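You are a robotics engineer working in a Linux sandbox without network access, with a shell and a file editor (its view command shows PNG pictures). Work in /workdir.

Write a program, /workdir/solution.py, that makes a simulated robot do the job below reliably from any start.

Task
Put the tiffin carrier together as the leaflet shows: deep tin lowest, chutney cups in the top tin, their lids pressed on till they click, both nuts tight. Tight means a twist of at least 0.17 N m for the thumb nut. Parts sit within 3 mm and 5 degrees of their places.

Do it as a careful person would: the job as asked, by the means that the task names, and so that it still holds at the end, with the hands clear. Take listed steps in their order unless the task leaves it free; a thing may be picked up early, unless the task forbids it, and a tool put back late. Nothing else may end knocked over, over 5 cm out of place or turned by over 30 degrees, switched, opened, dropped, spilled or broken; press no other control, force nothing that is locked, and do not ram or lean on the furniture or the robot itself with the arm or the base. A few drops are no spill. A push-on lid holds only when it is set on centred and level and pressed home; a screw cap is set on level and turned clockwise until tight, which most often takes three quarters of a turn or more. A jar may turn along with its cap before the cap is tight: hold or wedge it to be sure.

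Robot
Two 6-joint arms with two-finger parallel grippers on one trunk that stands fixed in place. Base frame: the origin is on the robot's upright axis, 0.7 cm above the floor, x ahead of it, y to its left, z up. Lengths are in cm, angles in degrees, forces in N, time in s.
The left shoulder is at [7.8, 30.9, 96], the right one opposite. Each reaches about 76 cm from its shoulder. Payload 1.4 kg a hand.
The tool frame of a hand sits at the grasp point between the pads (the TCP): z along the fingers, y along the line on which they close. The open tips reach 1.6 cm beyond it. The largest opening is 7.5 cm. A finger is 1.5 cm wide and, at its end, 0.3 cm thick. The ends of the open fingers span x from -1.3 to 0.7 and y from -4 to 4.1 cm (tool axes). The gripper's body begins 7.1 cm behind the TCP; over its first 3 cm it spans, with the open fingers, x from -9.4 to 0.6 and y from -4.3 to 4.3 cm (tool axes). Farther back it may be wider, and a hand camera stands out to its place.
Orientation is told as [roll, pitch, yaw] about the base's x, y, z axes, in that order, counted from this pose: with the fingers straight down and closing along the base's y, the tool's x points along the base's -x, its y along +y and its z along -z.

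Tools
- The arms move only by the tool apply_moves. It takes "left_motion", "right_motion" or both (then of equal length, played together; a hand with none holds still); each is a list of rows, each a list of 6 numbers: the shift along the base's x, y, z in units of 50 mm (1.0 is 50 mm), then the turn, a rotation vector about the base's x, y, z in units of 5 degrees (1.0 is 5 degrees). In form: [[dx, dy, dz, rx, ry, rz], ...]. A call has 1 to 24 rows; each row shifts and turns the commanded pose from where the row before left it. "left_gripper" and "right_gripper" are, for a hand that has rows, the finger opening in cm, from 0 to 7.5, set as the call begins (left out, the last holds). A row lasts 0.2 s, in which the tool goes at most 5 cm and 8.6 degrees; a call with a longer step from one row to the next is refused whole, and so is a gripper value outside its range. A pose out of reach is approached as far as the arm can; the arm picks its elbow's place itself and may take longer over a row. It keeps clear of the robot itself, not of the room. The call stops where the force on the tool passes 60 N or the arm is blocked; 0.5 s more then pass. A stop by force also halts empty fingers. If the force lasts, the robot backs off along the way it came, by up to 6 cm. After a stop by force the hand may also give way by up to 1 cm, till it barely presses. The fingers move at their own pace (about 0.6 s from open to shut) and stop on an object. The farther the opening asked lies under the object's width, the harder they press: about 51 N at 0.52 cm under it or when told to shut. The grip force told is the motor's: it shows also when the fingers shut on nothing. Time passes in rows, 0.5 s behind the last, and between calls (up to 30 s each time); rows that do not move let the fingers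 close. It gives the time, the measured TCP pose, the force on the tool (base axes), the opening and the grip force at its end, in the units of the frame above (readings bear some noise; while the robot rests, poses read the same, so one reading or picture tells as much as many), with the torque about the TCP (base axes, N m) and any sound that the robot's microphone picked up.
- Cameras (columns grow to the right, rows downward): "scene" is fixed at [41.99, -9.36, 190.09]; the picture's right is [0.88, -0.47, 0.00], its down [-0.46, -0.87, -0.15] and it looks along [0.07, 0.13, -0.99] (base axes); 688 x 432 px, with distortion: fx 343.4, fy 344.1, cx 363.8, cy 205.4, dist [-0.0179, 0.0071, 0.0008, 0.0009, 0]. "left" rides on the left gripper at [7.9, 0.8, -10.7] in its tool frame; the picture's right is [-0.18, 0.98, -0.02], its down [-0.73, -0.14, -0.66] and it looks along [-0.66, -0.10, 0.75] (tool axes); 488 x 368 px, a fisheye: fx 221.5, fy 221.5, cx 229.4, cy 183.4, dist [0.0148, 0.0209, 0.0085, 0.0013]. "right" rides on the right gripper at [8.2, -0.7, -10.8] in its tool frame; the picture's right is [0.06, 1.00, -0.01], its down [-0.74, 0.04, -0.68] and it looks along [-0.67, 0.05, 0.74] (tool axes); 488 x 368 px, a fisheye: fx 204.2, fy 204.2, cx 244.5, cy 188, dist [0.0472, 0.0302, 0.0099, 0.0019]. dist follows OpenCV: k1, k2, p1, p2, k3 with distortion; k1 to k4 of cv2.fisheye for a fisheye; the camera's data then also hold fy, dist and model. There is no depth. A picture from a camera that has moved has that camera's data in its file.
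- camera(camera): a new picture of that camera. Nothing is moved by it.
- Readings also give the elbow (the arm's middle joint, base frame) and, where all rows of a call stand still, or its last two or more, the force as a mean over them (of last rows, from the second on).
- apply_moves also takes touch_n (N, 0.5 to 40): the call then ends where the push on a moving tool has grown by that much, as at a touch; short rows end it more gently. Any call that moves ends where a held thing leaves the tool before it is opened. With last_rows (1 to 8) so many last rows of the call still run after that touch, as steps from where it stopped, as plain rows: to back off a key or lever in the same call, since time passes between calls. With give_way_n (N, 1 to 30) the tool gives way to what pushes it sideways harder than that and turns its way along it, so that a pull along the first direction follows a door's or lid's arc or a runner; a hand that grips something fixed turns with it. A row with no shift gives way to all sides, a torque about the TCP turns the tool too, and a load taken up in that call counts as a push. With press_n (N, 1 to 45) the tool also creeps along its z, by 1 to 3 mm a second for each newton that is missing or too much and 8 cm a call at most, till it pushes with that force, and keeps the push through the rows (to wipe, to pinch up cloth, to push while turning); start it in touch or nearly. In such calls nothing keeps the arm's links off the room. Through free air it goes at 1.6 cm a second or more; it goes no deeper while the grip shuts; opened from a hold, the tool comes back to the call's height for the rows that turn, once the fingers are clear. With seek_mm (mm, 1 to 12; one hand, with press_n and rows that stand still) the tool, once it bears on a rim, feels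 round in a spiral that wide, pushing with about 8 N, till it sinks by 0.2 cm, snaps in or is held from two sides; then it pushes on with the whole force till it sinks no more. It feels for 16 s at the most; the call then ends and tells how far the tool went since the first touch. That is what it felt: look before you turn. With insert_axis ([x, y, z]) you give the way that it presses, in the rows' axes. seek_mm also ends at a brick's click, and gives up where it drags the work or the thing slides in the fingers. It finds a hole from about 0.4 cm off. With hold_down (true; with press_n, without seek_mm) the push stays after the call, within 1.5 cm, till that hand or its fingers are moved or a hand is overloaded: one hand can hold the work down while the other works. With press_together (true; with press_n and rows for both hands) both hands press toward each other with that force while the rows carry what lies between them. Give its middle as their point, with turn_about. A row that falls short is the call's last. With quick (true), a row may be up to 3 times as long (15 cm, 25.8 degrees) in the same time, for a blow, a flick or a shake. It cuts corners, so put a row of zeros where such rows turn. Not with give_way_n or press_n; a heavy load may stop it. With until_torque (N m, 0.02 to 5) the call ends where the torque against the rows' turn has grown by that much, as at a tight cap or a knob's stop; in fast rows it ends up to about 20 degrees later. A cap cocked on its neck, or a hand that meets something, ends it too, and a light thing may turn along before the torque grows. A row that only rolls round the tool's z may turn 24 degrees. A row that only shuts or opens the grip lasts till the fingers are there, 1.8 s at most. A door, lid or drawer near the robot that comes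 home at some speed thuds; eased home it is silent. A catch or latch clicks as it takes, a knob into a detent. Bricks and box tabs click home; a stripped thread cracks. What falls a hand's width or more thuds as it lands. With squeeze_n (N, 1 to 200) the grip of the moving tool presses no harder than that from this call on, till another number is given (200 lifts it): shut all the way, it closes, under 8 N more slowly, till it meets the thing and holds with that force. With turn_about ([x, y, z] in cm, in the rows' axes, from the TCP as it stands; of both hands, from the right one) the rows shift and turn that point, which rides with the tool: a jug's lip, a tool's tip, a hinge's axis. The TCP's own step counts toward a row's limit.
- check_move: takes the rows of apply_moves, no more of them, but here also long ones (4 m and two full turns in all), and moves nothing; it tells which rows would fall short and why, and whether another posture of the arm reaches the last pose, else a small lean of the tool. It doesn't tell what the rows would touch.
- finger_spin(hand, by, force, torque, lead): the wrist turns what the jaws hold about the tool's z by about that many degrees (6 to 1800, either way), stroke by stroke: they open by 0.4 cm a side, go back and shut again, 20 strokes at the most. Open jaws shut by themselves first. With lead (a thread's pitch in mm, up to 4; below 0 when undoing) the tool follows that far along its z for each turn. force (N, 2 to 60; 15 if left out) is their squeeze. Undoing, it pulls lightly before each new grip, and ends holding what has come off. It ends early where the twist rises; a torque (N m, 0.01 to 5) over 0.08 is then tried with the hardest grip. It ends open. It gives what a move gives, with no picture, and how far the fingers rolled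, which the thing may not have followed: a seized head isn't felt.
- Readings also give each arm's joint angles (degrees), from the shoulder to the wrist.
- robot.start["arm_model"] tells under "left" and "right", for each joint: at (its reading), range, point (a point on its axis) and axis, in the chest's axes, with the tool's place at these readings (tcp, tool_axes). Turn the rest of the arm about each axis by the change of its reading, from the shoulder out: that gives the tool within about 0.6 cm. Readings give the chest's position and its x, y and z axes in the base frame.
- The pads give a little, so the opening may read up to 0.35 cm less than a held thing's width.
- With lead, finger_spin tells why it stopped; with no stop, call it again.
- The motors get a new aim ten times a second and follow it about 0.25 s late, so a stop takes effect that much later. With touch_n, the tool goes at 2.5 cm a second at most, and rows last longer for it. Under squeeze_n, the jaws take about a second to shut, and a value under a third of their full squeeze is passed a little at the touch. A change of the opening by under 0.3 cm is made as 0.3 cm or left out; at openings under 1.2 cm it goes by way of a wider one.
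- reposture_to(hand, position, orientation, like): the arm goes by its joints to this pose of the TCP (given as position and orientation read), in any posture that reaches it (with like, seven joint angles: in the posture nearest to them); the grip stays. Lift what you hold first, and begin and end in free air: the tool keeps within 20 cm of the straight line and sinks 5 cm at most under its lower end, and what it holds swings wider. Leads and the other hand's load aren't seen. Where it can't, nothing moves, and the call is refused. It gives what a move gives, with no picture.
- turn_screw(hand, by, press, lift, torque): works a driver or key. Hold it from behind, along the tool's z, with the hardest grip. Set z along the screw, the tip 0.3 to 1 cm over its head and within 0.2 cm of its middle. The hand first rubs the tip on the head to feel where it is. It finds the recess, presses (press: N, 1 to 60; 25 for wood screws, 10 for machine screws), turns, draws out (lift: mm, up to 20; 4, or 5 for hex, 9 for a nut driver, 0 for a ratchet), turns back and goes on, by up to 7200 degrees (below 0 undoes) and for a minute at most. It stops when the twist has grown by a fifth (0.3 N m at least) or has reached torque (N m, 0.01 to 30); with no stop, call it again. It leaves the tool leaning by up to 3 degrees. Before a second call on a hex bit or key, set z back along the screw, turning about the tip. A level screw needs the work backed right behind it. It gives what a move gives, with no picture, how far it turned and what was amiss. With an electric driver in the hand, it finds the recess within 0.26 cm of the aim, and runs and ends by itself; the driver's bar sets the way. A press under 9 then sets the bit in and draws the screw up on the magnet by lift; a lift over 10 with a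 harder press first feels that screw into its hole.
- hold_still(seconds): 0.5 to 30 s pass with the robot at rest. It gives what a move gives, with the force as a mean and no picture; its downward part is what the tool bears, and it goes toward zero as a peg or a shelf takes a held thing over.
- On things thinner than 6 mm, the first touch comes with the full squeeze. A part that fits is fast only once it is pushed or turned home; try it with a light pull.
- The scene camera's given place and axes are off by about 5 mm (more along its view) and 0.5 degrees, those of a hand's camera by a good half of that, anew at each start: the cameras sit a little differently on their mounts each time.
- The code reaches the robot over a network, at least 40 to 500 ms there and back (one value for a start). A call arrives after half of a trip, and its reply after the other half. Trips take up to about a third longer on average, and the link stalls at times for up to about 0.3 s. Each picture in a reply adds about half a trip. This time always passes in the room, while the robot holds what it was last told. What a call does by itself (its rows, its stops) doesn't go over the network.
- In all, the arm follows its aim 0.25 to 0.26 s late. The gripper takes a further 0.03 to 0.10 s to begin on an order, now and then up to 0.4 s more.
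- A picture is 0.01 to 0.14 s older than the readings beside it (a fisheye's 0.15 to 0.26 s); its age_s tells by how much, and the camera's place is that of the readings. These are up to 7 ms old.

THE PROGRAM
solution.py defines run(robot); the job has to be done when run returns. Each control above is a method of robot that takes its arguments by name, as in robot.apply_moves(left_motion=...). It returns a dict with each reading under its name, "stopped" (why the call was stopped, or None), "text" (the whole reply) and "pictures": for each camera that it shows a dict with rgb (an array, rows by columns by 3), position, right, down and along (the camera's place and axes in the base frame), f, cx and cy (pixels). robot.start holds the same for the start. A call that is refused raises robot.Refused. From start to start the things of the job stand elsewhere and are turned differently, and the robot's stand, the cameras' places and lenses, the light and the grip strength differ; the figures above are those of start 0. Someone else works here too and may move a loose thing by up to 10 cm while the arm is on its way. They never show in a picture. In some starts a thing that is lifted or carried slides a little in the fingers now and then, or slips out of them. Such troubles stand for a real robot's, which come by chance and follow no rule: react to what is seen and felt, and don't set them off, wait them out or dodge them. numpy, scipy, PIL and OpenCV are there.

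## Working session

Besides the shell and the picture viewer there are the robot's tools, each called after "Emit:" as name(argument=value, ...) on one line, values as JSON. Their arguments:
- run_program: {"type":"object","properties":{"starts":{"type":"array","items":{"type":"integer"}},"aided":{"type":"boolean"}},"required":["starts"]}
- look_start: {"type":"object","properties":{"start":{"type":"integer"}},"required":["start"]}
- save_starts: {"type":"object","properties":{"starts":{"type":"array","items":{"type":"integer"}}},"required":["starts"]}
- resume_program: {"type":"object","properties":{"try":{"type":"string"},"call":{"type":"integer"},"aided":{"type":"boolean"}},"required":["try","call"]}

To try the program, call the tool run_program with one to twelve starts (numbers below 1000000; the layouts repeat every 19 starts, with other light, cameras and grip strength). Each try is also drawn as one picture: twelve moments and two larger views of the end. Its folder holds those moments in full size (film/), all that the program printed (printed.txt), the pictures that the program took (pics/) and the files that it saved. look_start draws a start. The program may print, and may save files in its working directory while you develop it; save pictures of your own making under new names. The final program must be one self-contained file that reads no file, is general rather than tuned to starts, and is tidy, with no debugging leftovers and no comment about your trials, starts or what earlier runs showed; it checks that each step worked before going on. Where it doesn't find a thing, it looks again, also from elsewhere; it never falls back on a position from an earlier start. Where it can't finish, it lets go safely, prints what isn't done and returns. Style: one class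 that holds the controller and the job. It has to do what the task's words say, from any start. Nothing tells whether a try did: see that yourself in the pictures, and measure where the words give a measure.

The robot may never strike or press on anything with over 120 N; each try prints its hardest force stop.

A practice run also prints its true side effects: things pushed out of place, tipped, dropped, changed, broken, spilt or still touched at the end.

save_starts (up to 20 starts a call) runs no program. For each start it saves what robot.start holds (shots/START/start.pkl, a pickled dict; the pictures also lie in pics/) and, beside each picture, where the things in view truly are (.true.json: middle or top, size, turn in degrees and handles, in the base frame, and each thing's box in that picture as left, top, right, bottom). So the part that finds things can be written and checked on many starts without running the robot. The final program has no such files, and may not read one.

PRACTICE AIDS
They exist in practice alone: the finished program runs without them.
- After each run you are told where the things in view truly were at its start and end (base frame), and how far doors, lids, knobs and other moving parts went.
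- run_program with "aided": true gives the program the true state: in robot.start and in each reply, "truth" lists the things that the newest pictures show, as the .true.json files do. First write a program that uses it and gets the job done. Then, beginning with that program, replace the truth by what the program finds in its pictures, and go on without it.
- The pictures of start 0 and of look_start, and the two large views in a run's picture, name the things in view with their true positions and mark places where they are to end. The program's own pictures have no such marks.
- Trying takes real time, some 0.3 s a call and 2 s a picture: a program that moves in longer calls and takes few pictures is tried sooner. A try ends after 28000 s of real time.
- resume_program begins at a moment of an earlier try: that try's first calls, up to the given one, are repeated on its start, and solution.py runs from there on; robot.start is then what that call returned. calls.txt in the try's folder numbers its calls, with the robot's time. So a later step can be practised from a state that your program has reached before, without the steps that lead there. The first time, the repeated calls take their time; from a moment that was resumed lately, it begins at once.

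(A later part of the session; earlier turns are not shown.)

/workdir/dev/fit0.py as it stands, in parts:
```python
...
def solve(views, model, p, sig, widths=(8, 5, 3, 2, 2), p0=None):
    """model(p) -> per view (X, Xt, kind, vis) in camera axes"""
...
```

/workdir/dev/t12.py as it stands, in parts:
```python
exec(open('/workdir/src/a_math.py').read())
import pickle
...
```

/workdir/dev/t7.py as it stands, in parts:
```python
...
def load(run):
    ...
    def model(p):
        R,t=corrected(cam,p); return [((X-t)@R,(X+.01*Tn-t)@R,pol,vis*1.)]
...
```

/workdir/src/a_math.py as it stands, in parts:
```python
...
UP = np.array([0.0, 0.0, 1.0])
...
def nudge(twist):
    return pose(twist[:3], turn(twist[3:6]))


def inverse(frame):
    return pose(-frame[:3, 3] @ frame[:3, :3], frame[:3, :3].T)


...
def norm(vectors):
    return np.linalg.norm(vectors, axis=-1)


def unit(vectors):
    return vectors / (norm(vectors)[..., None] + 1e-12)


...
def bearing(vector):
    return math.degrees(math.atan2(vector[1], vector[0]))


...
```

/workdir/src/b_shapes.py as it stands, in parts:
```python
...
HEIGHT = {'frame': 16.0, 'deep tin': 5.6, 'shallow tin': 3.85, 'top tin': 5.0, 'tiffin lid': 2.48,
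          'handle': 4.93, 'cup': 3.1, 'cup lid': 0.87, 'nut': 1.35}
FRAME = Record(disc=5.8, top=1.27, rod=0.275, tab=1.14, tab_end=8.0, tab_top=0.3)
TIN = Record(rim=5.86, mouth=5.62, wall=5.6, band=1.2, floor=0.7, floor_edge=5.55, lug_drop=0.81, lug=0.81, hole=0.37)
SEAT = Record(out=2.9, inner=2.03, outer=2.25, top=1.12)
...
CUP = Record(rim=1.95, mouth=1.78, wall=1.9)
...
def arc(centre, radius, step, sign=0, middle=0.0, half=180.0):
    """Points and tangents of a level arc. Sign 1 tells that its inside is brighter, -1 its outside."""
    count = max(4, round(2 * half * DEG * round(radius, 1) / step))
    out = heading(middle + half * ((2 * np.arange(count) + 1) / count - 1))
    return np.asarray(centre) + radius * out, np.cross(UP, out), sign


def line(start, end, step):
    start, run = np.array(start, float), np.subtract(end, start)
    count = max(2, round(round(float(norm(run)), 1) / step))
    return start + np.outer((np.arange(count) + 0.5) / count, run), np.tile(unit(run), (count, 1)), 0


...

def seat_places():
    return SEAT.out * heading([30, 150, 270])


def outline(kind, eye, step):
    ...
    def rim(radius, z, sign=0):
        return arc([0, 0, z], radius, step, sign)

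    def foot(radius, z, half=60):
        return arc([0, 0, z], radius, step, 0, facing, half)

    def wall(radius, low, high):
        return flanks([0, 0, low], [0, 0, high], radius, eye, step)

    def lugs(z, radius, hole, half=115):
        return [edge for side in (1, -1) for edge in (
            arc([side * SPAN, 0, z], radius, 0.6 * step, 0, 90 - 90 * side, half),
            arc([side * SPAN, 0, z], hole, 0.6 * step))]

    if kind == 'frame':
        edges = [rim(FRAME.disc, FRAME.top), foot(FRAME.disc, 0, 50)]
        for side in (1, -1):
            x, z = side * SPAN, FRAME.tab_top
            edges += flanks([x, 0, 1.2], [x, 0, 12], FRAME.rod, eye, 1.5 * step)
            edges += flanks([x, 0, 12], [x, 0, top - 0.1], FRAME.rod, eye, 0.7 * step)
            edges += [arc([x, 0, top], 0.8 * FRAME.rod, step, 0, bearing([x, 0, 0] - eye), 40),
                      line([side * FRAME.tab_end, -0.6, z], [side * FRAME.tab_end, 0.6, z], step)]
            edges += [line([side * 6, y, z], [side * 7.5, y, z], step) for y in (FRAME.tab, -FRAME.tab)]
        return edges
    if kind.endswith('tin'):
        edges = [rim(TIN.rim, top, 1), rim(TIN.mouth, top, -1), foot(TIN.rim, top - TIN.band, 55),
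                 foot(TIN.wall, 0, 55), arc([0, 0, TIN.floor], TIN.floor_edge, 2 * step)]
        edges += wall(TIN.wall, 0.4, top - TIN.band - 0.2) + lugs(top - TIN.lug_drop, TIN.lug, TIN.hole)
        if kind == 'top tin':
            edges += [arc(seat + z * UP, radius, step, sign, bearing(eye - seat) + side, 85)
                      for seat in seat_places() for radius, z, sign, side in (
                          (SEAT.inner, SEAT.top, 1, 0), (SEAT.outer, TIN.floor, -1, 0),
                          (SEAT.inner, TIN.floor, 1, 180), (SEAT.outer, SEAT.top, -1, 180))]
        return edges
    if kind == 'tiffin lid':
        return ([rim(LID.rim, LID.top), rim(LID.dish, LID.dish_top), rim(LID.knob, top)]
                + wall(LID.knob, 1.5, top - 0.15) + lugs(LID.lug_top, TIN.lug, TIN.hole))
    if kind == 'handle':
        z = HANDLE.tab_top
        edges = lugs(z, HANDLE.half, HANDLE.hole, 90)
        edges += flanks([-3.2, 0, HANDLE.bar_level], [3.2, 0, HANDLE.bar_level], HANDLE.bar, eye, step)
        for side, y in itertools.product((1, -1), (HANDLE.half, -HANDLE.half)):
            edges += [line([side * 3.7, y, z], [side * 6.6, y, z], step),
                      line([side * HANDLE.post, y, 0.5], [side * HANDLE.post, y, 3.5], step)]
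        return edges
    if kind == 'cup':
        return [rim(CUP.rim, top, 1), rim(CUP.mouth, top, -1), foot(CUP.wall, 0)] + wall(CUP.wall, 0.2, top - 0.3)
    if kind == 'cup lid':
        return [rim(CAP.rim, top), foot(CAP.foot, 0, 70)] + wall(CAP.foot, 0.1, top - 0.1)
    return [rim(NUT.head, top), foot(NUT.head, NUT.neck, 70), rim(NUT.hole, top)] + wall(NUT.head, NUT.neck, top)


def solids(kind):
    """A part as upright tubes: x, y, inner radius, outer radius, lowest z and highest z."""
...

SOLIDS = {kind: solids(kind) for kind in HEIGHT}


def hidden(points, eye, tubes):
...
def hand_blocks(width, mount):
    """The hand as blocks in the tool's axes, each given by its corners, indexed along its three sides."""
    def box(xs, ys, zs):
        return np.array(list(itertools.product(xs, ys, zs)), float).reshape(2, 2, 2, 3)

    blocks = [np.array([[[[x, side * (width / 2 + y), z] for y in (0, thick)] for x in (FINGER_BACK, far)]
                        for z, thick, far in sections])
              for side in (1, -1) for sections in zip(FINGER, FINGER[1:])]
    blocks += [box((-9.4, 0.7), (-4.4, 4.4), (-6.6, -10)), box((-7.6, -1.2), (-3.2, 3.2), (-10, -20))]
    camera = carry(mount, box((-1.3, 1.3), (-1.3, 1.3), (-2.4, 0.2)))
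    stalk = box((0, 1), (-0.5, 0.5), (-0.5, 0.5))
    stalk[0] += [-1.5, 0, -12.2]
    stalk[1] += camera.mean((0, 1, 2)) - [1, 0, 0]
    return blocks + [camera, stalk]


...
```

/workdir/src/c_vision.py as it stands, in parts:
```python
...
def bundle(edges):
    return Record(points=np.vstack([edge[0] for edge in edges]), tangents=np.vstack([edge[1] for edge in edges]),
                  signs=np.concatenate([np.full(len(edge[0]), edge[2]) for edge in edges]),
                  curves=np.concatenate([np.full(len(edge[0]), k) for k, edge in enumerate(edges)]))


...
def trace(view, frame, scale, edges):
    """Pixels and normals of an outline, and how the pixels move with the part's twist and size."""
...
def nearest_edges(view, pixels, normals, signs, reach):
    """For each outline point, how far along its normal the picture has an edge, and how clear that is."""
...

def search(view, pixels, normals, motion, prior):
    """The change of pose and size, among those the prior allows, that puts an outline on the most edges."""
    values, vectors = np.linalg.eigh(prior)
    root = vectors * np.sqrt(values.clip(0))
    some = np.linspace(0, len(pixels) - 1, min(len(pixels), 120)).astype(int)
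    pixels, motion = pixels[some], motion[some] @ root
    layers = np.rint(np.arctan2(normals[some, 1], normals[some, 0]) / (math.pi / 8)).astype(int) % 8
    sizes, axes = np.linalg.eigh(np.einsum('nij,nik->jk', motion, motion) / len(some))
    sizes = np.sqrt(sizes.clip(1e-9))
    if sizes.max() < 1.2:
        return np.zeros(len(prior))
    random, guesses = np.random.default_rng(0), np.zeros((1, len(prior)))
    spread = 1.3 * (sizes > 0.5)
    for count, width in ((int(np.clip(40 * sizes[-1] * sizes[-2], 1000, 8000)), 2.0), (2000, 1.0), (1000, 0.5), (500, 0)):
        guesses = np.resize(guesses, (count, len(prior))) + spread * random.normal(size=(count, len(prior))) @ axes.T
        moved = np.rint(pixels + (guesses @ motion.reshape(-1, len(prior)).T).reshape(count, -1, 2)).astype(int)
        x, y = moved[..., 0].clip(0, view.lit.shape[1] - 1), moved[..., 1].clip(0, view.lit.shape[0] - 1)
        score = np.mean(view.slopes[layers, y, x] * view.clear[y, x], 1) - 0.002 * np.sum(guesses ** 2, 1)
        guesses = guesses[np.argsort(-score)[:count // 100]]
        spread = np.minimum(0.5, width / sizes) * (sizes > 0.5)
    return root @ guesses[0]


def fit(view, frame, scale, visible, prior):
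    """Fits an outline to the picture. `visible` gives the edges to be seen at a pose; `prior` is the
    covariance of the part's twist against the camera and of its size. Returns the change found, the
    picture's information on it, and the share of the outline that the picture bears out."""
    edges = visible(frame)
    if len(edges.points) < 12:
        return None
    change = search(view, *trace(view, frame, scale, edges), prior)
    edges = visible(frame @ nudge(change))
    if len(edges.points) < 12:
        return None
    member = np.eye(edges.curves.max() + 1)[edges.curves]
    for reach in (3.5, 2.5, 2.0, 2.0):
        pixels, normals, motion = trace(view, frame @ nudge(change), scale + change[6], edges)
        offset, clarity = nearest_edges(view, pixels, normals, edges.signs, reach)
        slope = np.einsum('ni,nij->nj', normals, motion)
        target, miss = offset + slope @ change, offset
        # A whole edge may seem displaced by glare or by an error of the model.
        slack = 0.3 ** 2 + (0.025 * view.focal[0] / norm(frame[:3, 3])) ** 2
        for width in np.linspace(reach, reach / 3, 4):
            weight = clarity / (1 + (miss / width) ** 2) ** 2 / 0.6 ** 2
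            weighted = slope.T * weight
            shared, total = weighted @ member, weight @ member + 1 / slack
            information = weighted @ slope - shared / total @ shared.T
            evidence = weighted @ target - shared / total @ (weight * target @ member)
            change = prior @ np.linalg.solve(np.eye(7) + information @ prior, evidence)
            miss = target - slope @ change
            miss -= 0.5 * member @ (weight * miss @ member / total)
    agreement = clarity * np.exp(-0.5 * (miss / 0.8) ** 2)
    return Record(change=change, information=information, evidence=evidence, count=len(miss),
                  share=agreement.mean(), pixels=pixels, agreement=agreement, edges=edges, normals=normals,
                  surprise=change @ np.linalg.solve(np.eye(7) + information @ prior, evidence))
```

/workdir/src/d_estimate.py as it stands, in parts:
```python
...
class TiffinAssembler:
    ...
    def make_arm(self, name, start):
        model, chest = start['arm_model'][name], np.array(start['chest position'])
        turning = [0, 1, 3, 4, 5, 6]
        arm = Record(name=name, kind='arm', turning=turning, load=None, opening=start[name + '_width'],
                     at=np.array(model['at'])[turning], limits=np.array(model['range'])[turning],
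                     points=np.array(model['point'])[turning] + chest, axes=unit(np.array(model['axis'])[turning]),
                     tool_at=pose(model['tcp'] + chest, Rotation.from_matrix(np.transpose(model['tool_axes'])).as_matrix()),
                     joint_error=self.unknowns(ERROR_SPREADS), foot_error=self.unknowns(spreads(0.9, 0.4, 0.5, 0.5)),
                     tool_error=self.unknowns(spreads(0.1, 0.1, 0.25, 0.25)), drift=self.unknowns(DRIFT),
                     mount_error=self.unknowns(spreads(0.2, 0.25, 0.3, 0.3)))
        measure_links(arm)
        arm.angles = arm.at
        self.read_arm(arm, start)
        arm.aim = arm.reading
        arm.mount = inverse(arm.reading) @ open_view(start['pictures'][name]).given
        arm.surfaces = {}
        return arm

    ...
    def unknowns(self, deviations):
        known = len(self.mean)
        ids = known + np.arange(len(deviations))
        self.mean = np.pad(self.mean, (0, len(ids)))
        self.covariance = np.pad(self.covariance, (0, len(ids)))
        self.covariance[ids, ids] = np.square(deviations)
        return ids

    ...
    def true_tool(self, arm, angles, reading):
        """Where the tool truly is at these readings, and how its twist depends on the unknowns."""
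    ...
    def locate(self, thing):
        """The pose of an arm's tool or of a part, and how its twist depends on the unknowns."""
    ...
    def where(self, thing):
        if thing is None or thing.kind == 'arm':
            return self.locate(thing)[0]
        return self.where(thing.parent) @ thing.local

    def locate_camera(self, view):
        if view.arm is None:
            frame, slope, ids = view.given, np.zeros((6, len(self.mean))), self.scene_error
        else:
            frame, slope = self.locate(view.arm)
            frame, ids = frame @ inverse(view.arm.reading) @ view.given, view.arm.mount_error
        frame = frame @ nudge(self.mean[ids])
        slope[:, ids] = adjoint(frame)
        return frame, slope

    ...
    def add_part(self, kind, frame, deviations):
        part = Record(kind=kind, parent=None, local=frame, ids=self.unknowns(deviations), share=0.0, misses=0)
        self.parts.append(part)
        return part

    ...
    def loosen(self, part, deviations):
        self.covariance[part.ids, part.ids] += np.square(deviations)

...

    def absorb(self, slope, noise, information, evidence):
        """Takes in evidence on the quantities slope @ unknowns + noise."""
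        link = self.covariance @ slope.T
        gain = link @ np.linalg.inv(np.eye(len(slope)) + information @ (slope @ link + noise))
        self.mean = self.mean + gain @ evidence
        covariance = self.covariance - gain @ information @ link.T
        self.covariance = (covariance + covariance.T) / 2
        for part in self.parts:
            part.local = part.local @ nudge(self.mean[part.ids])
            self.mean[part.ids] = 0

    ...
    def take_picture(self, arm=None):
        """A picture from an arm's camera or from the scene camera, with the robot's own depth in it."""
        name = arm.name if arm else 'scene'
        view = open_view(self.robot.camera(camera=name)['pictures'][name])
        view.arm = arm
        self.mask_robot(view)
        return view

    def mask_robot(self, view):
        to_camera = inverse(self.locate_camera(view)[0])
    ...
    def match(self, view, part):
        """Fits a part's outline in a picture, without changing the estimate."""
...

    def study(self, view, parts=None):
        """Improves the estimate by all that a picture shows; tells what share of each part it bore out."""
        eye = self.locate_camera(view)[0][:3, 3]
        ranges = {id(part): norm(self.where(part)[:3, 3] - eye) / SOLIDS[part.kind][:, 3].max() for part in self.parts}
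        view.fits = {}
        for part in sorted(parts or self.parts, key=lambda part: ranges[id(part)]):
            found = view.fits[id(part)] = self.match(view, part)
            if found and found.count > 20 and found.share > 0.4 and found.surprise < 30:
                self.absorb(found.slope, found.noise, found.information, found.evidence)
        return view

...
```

```bash
cd /workdir/dev; cat t17.py; cat vis0.py | head -60; python3 - <<'E'
import pickle,numpy as np
np.set_printoptions(precision=2,suppress=True,linewidth=170)
L=pickle.load(open('/workdir/runs/008_start2/log.pkl','rb'))
p=np.array(L[0][2]['left_position'])
for i,(n,kw,rep) in enumerate(L[:66]):
    if 'left_motion' in kw:
        p=p+np.array(kw['left_motion'])[:,:3].sum(0)*5
        if i<32: print(i,p,np.array(rep['left_position'])-p,rep['left_ft_force'])
s=L[0][2]; print(s['arm_model']['left']['range'])
E
```

```text
from lib import *
import glob,json
class Fake:
    def __init__(s,k):
        s.start=pickle.load(open(f'/workdir/shots/{k}/start.pkl','rb')); s.truth=json.load(open(glob.glob(f'/workdir/shots/{k}/pics/*scene*.true.json')[0]))['things']; s.log=[0]
if __name__=='__main__':
  for k in range(19):
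    d=Dev(Fake(k)); d.from_truth(); out=[]; t=time.time()
    for kind,z in (('deep tin',.9),('shallow tin',5.9),('top tin',9.2),('tiffin lid',13.6),('handle',14.3)):
        if not d.find(kind): continue
        part=d.find(kind)[0]
        p=d.choose_grasp(part,[d.where(d.frame)@level([0,0,z],y) for y in (0,180)],17.5-z)
        out.append(p and (p.arm.name[0],round(p.cost,1),int(180-slant(p.grasp.tool))))
        part.local=d.where(d.frame)@level([0,0,z])
    print(k,out,round(time.time()-t,1))
import numpy as np, cv2, pickle, json
from scipy.spatial.transform import Rotation as Rot
from kin import *
class Cam:
    def __init__(s, p):
        s.rgb = p['rgb']; s.f = np.array([p['f'], p['fy']]); s.c = np.array([p['cx'], p['cy']]); s.k = np.array(p['dist'], float)
        s.fish = p['model'] == 'fisheye'
        R = np.array([p['right'], p['down'], p['along']], float).T
        u, _, v = np.linalg.svd(R); s.R = u @ v; s.t = np.array(p['position'], float)
    def pix(s, X):
        k = s.k
        if s.fish:
            r = np.hypot(X[..., 0], X[..., 1]) + 1e-9; th = np.arctan2(r, X[..., 2]); t2 = th * th
            d = th * (1 + t2 * (k[0] + t2 * (k[1] + t2 * (k[2] + t2 * k[3]))))
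            return X[..., :2] * (d / r)[..., None] * s.f + s.c
        x = X[..., 0] / X[..., 2]; y = X[..., 1] / X[..., 2]; r2 = x * x + y * y
        g = 1 + r2 * (k[0] + r2 * (k[1] + r2 * k[4]))
        return np.stack([x * g + 2 * k[2] * x * y + k[3] * (r2 + 2 * x * x), y * g + k[2] * (r2 + 2 * y * y) + 2 * k[3] * x * y], -1) * s.f + s.c
    def proj(s, X): return s.pix((np.asarray(X, float) - s.t) @ s.R)
    def ray(s, uv):
        uv = np.asarray(uv, float); m = (uv - s.c) / s.f; k = s.k
        if s.fish:
            d = np.linalg.norm(m, axis=-1) + 1e-9; th = d.copy()
            for _ in range(20):
                t2 = th * th; th = th - (th * (1 + t2 * (k[0] + t2 * (k[1] + t2 * (k[2] + t2 * k[3])))) - d) / (1 + t2 * (3 * k[0] + t2 * (5 * k[1] + t2 * (7 * k[2] + 9 * t2 * k[3]))))
            X = np.concatenate([m * (np.sin(th) / d)[..., None], np.cos(th)[..., None]], -1)
        else:
            X = np.concatenate([m, np.ones(m.shape[:-1] + (1,))], -1)
            for _ in range(10): X[..., :2] += (uv - s.pix(X)) / s.f
            X /= np.linalg.norm(X, axis=-1)[..., None]
        return X @ s.R.T
    def hit(s, uv, z):
        d = s.ray(uv); return s.t + d * ((z - s.t[2]) / d[..., 2])[..., None]
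def circ(c, r, n=60):
    a = np.linspace(0, 2 * np.pi, n, endpoint=False); return np.array(c) + r * np.c_[np.cos(a), np.sin(a), 0 * a]
def draw(im, uv, sc, col=(255, 0, 255), r=1):
    for p in uv:
        if np.all(np.abs(p) < 3000): cv2.circle(im, tuple(np.round((p + .5) * sc - .5).astype(int)), r, col, -1)
def big(rgb, sc): return cv2.resize(rgb, None, fx=sc, fy=sc, interpolation=cv2.INTER_CUBIC)
def save(name, ims, cols=2):
    h = max(i.shape[0] for i in ims); w = max(i.shape[1] for i in ims); W = np.zeros((h * ((len(ims) + cols - 1) // cols), w * cols, 3), np.uint8)
    for k, i in enumerate(ims): W[h * (k // cols):h * (k // cols) + i.shape[0], w * (k % cols):w * (k % cols) + i.shape[1]] = i
    cv2.imwrite(name, W[..., ::-1])
def pics(run):
    L = pickle.load(open(f'/workdir/runs/{run}/log.pkl', 'rb')); out = {}; last = None
    for i, (n, kw, r) in enumerate(L):
        if 'left_position' in r: last = r
        if n == 'camera':
            for c, p in r['pictures'].items(): out[i] = (c, p, last, r.get('truth'))
    return L, out
4 [44.7   5.24 90.34] [-0.33  0.04 -0.02] [-2.2, 2.0, -0.6]
6 [ 22.57  49.01 100.12] [ 0.19  0.04 -0.08] [3.3, 2.4, 1.6]
11 [ 22.57  49.01 100.12] [ 0.16  0.04 -0.06] [1.5, -0.3, -0.1]
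12 [43.18 28.22 85.55] [0.06 0.09 0.28] [0.9, 0.6, 1.0]
14 [43.27 28.11 82.02] [0.09 0.12 0.27] [0.8, 0.8, 0.9]
16 [43.23 28.04 79.22] [0.11 0.09 0.29] [-0.9, -0.3, 0.4]
17 [43.23 28.04 79.22] [ 0.03 -0.04  0.29] [-1.8, -0.2, 0.0]
18 [43.28 28.   82.51] [-0.77  0.01 -0.75] [0.5, 0.2, -2.9]
20 [43.05 -3.83 97.27] [ 1.83 -0.2   2.53] [-1.0, 3.1, 2.8]
25 [42.22 -3.78 96.14] [ 0.01  0.42 -0.51] [6.3, -3.7, 0.9]
26 [42.5  -4.02 96.89] [-0.29  0.51 -1.12] [-0.9, 0.5, -1.2]
27 [42.79 -4.2  97.57] [-0.22  0.44 -0.81] [-6.9, 4.6, -4.5]
28 [42.92 -4.27 97.8 ] [-0.3   0.36 -0.93] [7.4, -4.0, 1.5]
29 [43.02 -4.27 97.99] [-0.33  0.37 -0.75] [3.9, -2.3, 1.0]
30 [43.1  -4.27 98.01] [-0.38  0.34 -0.69] [-0.8, 1.6, -2.9]
31 [43.19 -4.27 92.37] [ 0.43 -0.74  1.55] [2.1, -1.9, 4.3]
[[-148.0, 173.0], [-88.0, 118.0], [0.0, 0.0], [2.0, 175.0], [-88.0, 88.0], [2.0, 178.0], [-118.0, 118.0]]
```

Emit:
save_starts(starts=[19,20,21,22,23,24,25,26,27,28,29,30,31,32,33,34,35,36,37])

```text
shots/19: start.pkl, pics/000_scene.true.json, pics/000_right.true.json, pics/000_left.true.json
shots/20: start.pkl, pics/000_scene.true.json, pics/000_right.true.json, pics/000_left.true.json
shots/21: start.pkl, pics/000_scene.true.json, pics/000_right.true.json, pics/000_left.true.json
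shots/22: start.pkl, pics/000_scene.true.json, pics/000_right.true.json, pics/000_left.true.json
shots/23: start.pkl, pics/000_scene.true.json, pics/000_right.true.json, pics/000_left.true.json
shots/24: start.pkl, pics/000_scene.true.json, pics/000_right.true.json, pics/000_left.true.json
shots/25: start.pkl, pics/000_scene.true.json, pics/000_right.true.json, pics/000_left.true.json
shots/26: start.pkl, pics/000_scene.true.json, pics/000_right.true.json, pics/000_left.true.json
shots/27: start.pkl, pics/000_scene.true.json, pics/000_right.true.json, pics/000_left.true.json
shots/28: start.pkl, pics/000_scene.true.json, pics/000_right.true.json, pics/000_left.true.json
shots/29: start.pkl, pics/000_scene.true.json, pics/000_right.true.json, pics/000_left.true.json
shots/30: start.pkl, pics/000_scene.true.json, pics/000_right.true.json, pics/000_left.true.json
shots/31: start.pkl, pics/000_scene.true.json, pics/000_right.true.json, pics/000_left.true.json
shots/32: start.pkl, pics/000_scene.true.json, pics/000_right.true.json, pics/000_left.true.json
shots/33: start.pkl, pics/000_scene.true.json, pics/000_right.true.json, pics/000_left.true.json
shots/34: start.pkl, pics/000_scene.true.json, pics/000_right.true.json, pics/000_left.true.json
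shots/35: start.pkl, pics/000_scene.true.json, pics/000_right.true.json, pics/000_left.true.json
shots/36: start.pkl, pics/000_scene.true.json, pics/000_right.true.json, pics/000_left.true.json
shots/37: start.pkl, pics/000_scene.true.json, pics/000_right.true.json, pics/000_left.true.json
```

```bash
cd /workdir/dev; python3 - <<'E'
import json,glob,numpy as np
def T(k): 
    return json.load(open(glob.glob(f'/workdir/shots/{k}/pics/*scene*.true.json')[0]))['things']
for k in (0,19,1,20,9,28):
    print(k,[(t['name'].replace('tiffin ','')[:7],*[round(c) for c in t['centre'][:2]],round(t['yaw']),t['tilt']) for t in T(k) if 'board' not in t['name']])
print([(k,t['name'],t['tilt']) for k in range(38) for t in T(k) if t['tilt']>1])
E
```

```text
0 [('frame', 60, -3, -103, 0), ('deep ti', 52, 32, -72, 0), ('shallow', 54, 18, -2, 0), ('top tin', 69, 14, -49, 0), ('lid', 71, 32, 124, 0), ('handle', 66, -29, 89, 0), ('chutney', 49, -29, 32, 0), ('chutney', 41, -33, 67, 0), ('chutney', 48, -3, -180, 0), ('cup lid', 51, -19, 63, 0), ('cup lid', 55, -28, -107, 0), ('cup lid', 50, -35, 90, 0), ('thumb n', 42, -11, -60, 0), ('thumb n', 54, -44, -149, 0)]
19 [('frame', 60, -3, -103, 0), ('deep ti', 52, 32, -72, 0), ('shallow', 54, 18, -2, 0), ('top tin', 69, 14, -49, 0), ('lid', 71, 32, 124, 0), ('handle', 66, -29, 89, 0), ('chutney', 49, -29, 32, 0), ('chutney', 41, -33, 67, 0), ('chutney', 48, -3, -180, 0), ('cup lid', 51, -19, 63, 0), ('cup lid', 55, -28, -107, 0), ('cup lid', 50, -35, 90, 0), ('thumb n', 42, -11, -60, 0), ('thumb n', 54, -44, -149, 0)]
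1 [('frame', 59, -11, -91, 0), ('deep ti', 53, 6, 41, 0), ('shallow', 55, 23, 164, 0), ('top tin', 69, 6, -54, 0), ('lid', 74, 24, 174, 0), ('handle', 46, -36, -71, 0), ('chutney', 69, -48, 124, 0), ('chutney', 44, -18, 96, 0), ('chutney', 41, -30, 104, 17), ('cup lid', 44, -11, -135, 0), ('cup lid', 54, -30, -15, 0), ('cup lid', 37, -41, 179, 0), ('thumb n', 53, -40, 148, 0), ('thumb n', 58, -28, -51, 0)]
20 [('frame', 59, -11, -91, 0), ('deep ti', 53, 6, 41, 0), ('shallow', 55, 23, 164, 0), ('top tin', 69, 6, -54, 0), ('lid', 74, 24, 174, 0), ('handle', 46, -36, -71, 0), ('chutney', 69, -48, 124, 0), ('chutney', 44, -18, 96, 0), ('chutney', 40, -30, 105, 17), ('cup lid', 44, -11, -135, 0), ('cup lid', 54, -30, -15, 0), ('cup lid', 37, -41, 179, 0), ('thumb n', 53, -40, 148, 0), ('thumb n', 58, -28, -51, 0)]
9 [('frame', 63, -2, -80, 0), ('deep ti', 53, 18, -40, 0), ('shallow', 54, 38, -100, 0), ('top tin', 71, 15, -54, 0), ('lid', 74, 34, -93, 0), ('handle', 65, -25, 84, 0), ('chutney', 53, -17, -41, 0), ('chutney', 49, -42, -20, 0), ('chutney', 49, -8, 118, 0), ('cup lid', 40, -22, -46, 0), ('cup lid', 54, -26, -172, 0), ('cup lid', 60, -43, -34, 0), ('thumb n', 47, 4, -125, 0), ('thumb n', 45, -28, 94, 0)]
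28 [('frame', 63, -2, -80, 0), ('deep ti', 53, 18, -40, 0), ('shallow', 54, 38, -100, 0), ('top tin', 71, 15, -54, 0), ('lid', 74, 34, -93, 0), ('handle', 65, -25, 84, 0), ('chutney', 53, -17, -41, 0), ('chutney', 49, -42, -20, 0), ('chutney', 49, -8, 118, 0), ('cup lid', 40, -22, -46, 0), ('cup lid', 54, -26, -172, 0), ('cup lid', 60, -43, -34, 0), ('thumb n', 47, 4, -125, 0), ('thumb n', 45, -28, 94, 0)]
[(1, 'chutney cup', 17), (2, 'cup lid', 12), (2, 'thumb nut', 9), (4, 'tiffin lid', 5), (4, 'thumb nut', 48), (11, 'chutney cup', 19), (12, 'cup lid', 14), (12, 'thumb nut', 36), (14, 'chutney cup', 17), (15, 'shallow tiffin tin', 7), (15, 'tiffin lid', 6), (15, 'chutney cup', 19), (16, 'tiffin lid', 6), (17, 'cup lid', 13), (20, 'chutney cup', 17), (21, 'cup lid', 12), (21, 'thumb nut', 9), (22, 'thumb nut', 16), (23, 'tiffin lid', 5), (23, 'thumb nut', 48), (30, 'chutney cup', 17), (31, 'cup lid', 14), (31, 'thumb nut', 18), (33, 'chutney cup', 18), (34, 'shallow tiffin tin', 7), (34, 'tiffin lid', 6), (34, 'chutney cup', 19), (35, 'tiffin lid', 6), (36, 'cup lid', 13), (37, 'chutney cup', 20)]
```

```bash
cd /workdir; python3 - <<'E'
import re
def sub(path, old, new, count=1):
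    s=open(path).read()
    assert s.count(old)>=1, (path, old)
    open(path,'w').write(s.replace(old,new) if count==0 else s.replace(old,new,count))

B='src/b_shapes.py'
sub(B,"""    return np.asarray(centre) + radius * out, np.cross(UP, out), sign
""","""    return np.asarray(centre) + radius * out, np.cross(UP, out), sign, 1.0
""")
sub(B,"np.tile(unit(run), (count, 1)), 0\n","np.tile(unit(run), (count, 1)), 0, 1.0\n")
sub(B,"""def seat_places():""","""def faint(edges, trust=0.35):
    \"\"\"Marks edges that often fail to show, as where steel mirrors what lies around it.\"\"\"
    return [(*edge[:3], trust) for edge in edges]


def seat_places():""")
sub(B,"""        edges = [rim(FRAME.disc, FRAME.top), foot(FRAME.disc, 0, 50)]""","""        edges = [rim(FRAME.disc, FRAME.top)] + faint([foot(FRAME.disc, 0, 50)])""")
sub(B,"""        edges = [rim(TIN.rim, top, 1), rim(TIN.mouth, top, -1), foot(TIN.rim, top - TIN.band, 55),
                 foot(TIN.wall, 0, 55), arc([0, 0, TIN.floor], TIN.floor_edge, 2 * step)]
        edges += wall(TIN.wall, 0.4, top - TIN.band - 0.2) + lugs(top - TIN.lug_drop, TIN.lug, TIN.hole)
        if kind == 'top tin':
            edges += [arc(seat + z * UP, radius, step, sign, bearing(eye - seat) + side, 85)
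                      for seat in seat_places() for radius, z, sign, side in (
                          (SEAT.inner, SEAT.top, 1, 0), (SEAT.outer, TIN.floor, -1, 0),
                          (SEAT.inner, TIN.floor, 1, 180), (SEAT.outer, SEAT.top, -1, 180))]
""","""        edges = [rim(TIN.rim, top, 1), rim(TIN.mouth, top, -1)] + lugs(top - TIN.lug_drop, TIN.lug, TIN.hole)
        edges += faint([foot(TIN.rim, top - TIN.band, 55), arc([0, 0, TIN.floor], TIN.floor_edge, 2 * step)], 0.2)
        edges += faint([foot(TIN.wall, 0, 55)] + wall(TIN.wall, 0.4, top - TIN.band - 0.2))
        if kind == 'top tin':
            edges += faint([arc(seat + z * UP, radius, step, sign, bearing(eye - seat) + side, 85)
                            for seat in seat_places() for radius, z, sign, side in (
                                (SEAT.inner, SEAT.top, 1, 0), (SEAT.outer, TIN.floor, -1, 0),
                                (SEAT.inner, TIN.floor, 1, 180), (SEAT.outer, SEAT.top, -1, 180))])
""")
sub(B,"""        return [rim(CUP.rim, top, 1), rim(CUP.mouth, top, -1), foot(CUP.wall, 0)] + wall(CUP.wall, 0.2, top - 0.3)""",
"""        return ([rim(CUP.rim, top, 1), rim(CUP.mouth, top, -1)]
                + faint([foot(CUP.wall, 0)] + wall(CUP.wall, 0.2, top - 0.3), 0.6))""")
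sub(B,"""    blocks += [box((-9.4, 0.7), (-4.4, 4.4), (-6.6, -10)), box((-7.6, -1.2), (-3.2, 3.2), (-10, -20))]""",
"""    blocks += [box((-9.4, 0.7), (-4.4, 4.4), (-6.6, -10)), box((-7.6, -1.2), (-3.2, 3.2), (-10, -20)),
               box((-9, 0.2), (-4.6, 4.6), (-18, -27))]""")

C='src/c_vision.py'
sub(C,"""    return Record(points=np.vstack([edge[0] for edge in edges]), tangents=np.vstack([edge[1] for edge in edges]),
                  signs=np.concatenate([np.full(len(edge[0]), edge[2]) for edge in edges]),
                  curves=np.concatenate([np.full(len(edge[0]), k) for k, edge in enumerate(edges)]))
""","""    \"\"\"Edges as arrays over all their points. The ends are the points out at the rods, which tell a part's yaw.\"\"\"
    points, tangents, signs, trust = zip(*edges)
    curves = np.repeat(np.arange(len(edges)), [len(curve) for curve in points])
    points = np.vstack(points)
    return Record(points=points, tangents=np.vstack(tangents), curves=curves, signs=np.array(signs)[curves],
                  trust=np.array(trust)[curves], ends=norm(points[:, :2]) > 6.05)
""")
sub(C,"def search(view, pixels, normals, motion, prior):","def search(view, pixels, normals, motion, weights, prior):")
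sub(C,"""    some = np.linspace(0, len(pixels) - 1, min(len(pixels), 120)).astype(int)
""","""    some = np.searchsorted(np.cumsum(weights), np.linspace(0.004, 0.996, min(len(pixels), 120)) * weights.sum())
""")
sub(C,"    change = search(view, *trace(view, frame, scale, edges), prior)\n","    change = search(view, *trace(view, frame, scale, edges), edges.trust * (1 + 2 * edges.ends), prior)\n")
s=open(C).read()
i=s.index("    member = np.eye(edges.curves.max()")
s=s[:i]+'''    member = np.eye(edges.curves.max() + 1)[edges.curves]
    # A whole edge may seem displaced by glare or by an error of the model.
    slack = 0.3 ** 2 + (0.025 * view.focal[0] / norm(frame[:3, 3])) ** 2
    used = np.ones(len(member))
    for reach in (3.5, 2.5, 2.0, 2.0):
        pixels, normals, motion = trace(view, frame @ nudge(change), scale + change[6], edges)
        offset, clarity = nearest_edges(view, pixels, normals, edges.signs, reach)
        slope = np.einsum('ni,nij->nj', normals, motion)
        target, miss = offset + slope @ change, offset
        for width in np.linspace(reach, reach / 3, 4):
            weight = used * clarity / (1 + (miss / width) ** 2) ** 2 / 0.6 ** 2
            weighted = slope.T * weight
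            shared, total = weighted @ member, weight @ member + 1 / slack
            information = weighted @ slope - shared / total @ shared.T
            evidence = weighted @ target - shared / total @ (weight * target @ member)
            change = prior @ np.linalg.solve(np.eye(7) + information @ prior, evidence)
            miss = target - slope @ change
            miss -= 0.5 * member @ (weight * miss @ member / total)
        agreement = clarity * np.exp(-0.5 * (miss / 0.8) ** 2)
        if reach == 2.0:
            used = (agreement @ member / (member.sum(0) + 1) > 0.22)[edges.curves]
            used &= ~edges.ends | (agreement @ edges.ends > 0.35 * edges.ends.sum())
    weights = edges.trust * (1 + edges.ends)
    return Record(change=change, information=information, evidence=evidence, weight=weights.sum(),
                  share=agreement @ weights / weights.sum(), pixels=pixels, agreement=agreement, edges=edges,
                  surprise=change @ np.linalg.solve(np.eye(7) + information @ prior, evidence))


'''
open(C,'w').write(s)

D='src/d_estimate.py'
sub(D,"""            frame, slope = self.locate(view.arm)
            frame, ids = frame @ inverse(view.arm.reading) @ view.given, view.arm.mount_error
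""","""            frame, slope = self.true_tool(view.arm, view.angles, view.reading)
            frame, ids = frame @ inverse(view.reading) @ view.given, view.arm.mount_error
""")
sub(D,"""        view.arm = arm
        self.mask_robot(view)
""","""        view.arm = arm
        if arm:
            view.angles, view.reading = arm.angles, arm.reading
        self.mask_robot(view)
""")
sub(D,"""    def absorb(self, slope""","""    def snapshot(self):
        return self.mean.copy(), self.covariance.copy(), [part.local for part in self.parts]

    def restore(self, snapshot):
        self.mean, self.covariance = snapshot[0].copy(), snapshot[1].copy()
        for part, local in zip(self.parts, snapshot[2]):
            part.local = local

    def absorb(self, slope""")
sub(D,"        part = Record(kind=kind, parent=None, local=frame, ids=self.unknowns(deviations), share=0.0, misses=0)","        part = Thing(kind=kind, parent=None, local=frame, ids=self.unknowns(deviations))")
sub(D,"        arm = Record(name=name, kind='arm'","        arm = Thing(name=name, kind='arm'")
s=open(D).read()
i=s.index("    def study(self")
s=s[:i]+'''    def study(self, views, parts):
        """Improves the estimate by the parts' outlines; tells what share of them the pictures bore out."""
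        borne, weight = 0.0, 10.0
        for view in views:
            eye = self.locate_camera(view)[0][:3, 3]
            for part in sorted(parts, key=lambda part: norm(self.where(part)[:3, 3] - eye) / RADIUS[part.kind]):
                found = self.match(view, part)
                if found:
                    good = found.weight > 15 and found.share > 0.4 and found.surprise < 30
                    if good:
                        self.absorb(found.slope, found.noise, found.information, found.evidence)
                    borne += found.weight * found.share * (1.0 if good else 0.7)
                    weight += found.weight
        return borne / weight

    def follow(self, part, views, slacks):
        """Finds a part that may have moved, with all that rides on it; tells whether that succeeded.
        The least of the slacks that explains the pictures counts."""
        family = [each for each in self.parts if part in (each, each.parent)]
        before = best = self.snapshot()
        best_share = 0.0
        for slack in slacks:
            self.restore(before)
            self.loosen(part, slack)
            share = self.study(views, family)
            if share > max(0.38, 1.1 * best_share):
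                best, best_share = self.snapshot(), share
            if share > 0.72:
                break
        self.restore(best)
        return best_share > 0

    def look(self, arms, but=None):
        """Pictures from the arms' cameras, tied in by the parts that lie on the table."""
        views = [self.take_picture(arm) for arm in arms]
        self.study(views, [part for part in self.parts if part.parent is None and part not in (self.frame, but)])
        return views

'''
open(D,'w').write(s)
sub('src/a_math.py',"Record = ",  "Record = ",0) if False else None
sub(B,"SOLIDS = {kind: solids(kind) for kind in HEIGHT}\n","SOLIDS = {kind: solids(kind) for kind in HEIGHT}\nRADIUS = {kind: np.max(norm(tubes[:, :2]) + tubes[:, 3]) for kind, tubes in SOLIDS.items()}\n")
E
grep -n "Record" src/*.py | wc -l; sed -n 1,22p src/d_estimate.py
```

```text
15
def spreads(across, up, lean, yaw):
    """Standard deviations of a twist, from cm and degrees."""
    return np.array([across, across, up, lean * DEG, lean * DEG, yaw * DEG])


DRIFT = spreads(0.05, 0.05, 0.12, 0.1)


class Trouble(Exception):
    """A step went wrong."""


class TiffinAssembler:
    """The robot's controller, its knowledge of the table, and the job."""

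    def __init__(self, robot):
        self.robot = robot
        self.mean, self.covariance = np.zeros(0), np.zeros((0, 0))
        self.size = self.unknowns([0.03])
        self.scene_error = self.unknowns(spreads(0.5, 0.8, 0.5, 0.5))
        self.left, self.right = self.arms = [self.make_arm(name, robot.start) for name in ('left', 'right')]
        self.parts = []
```

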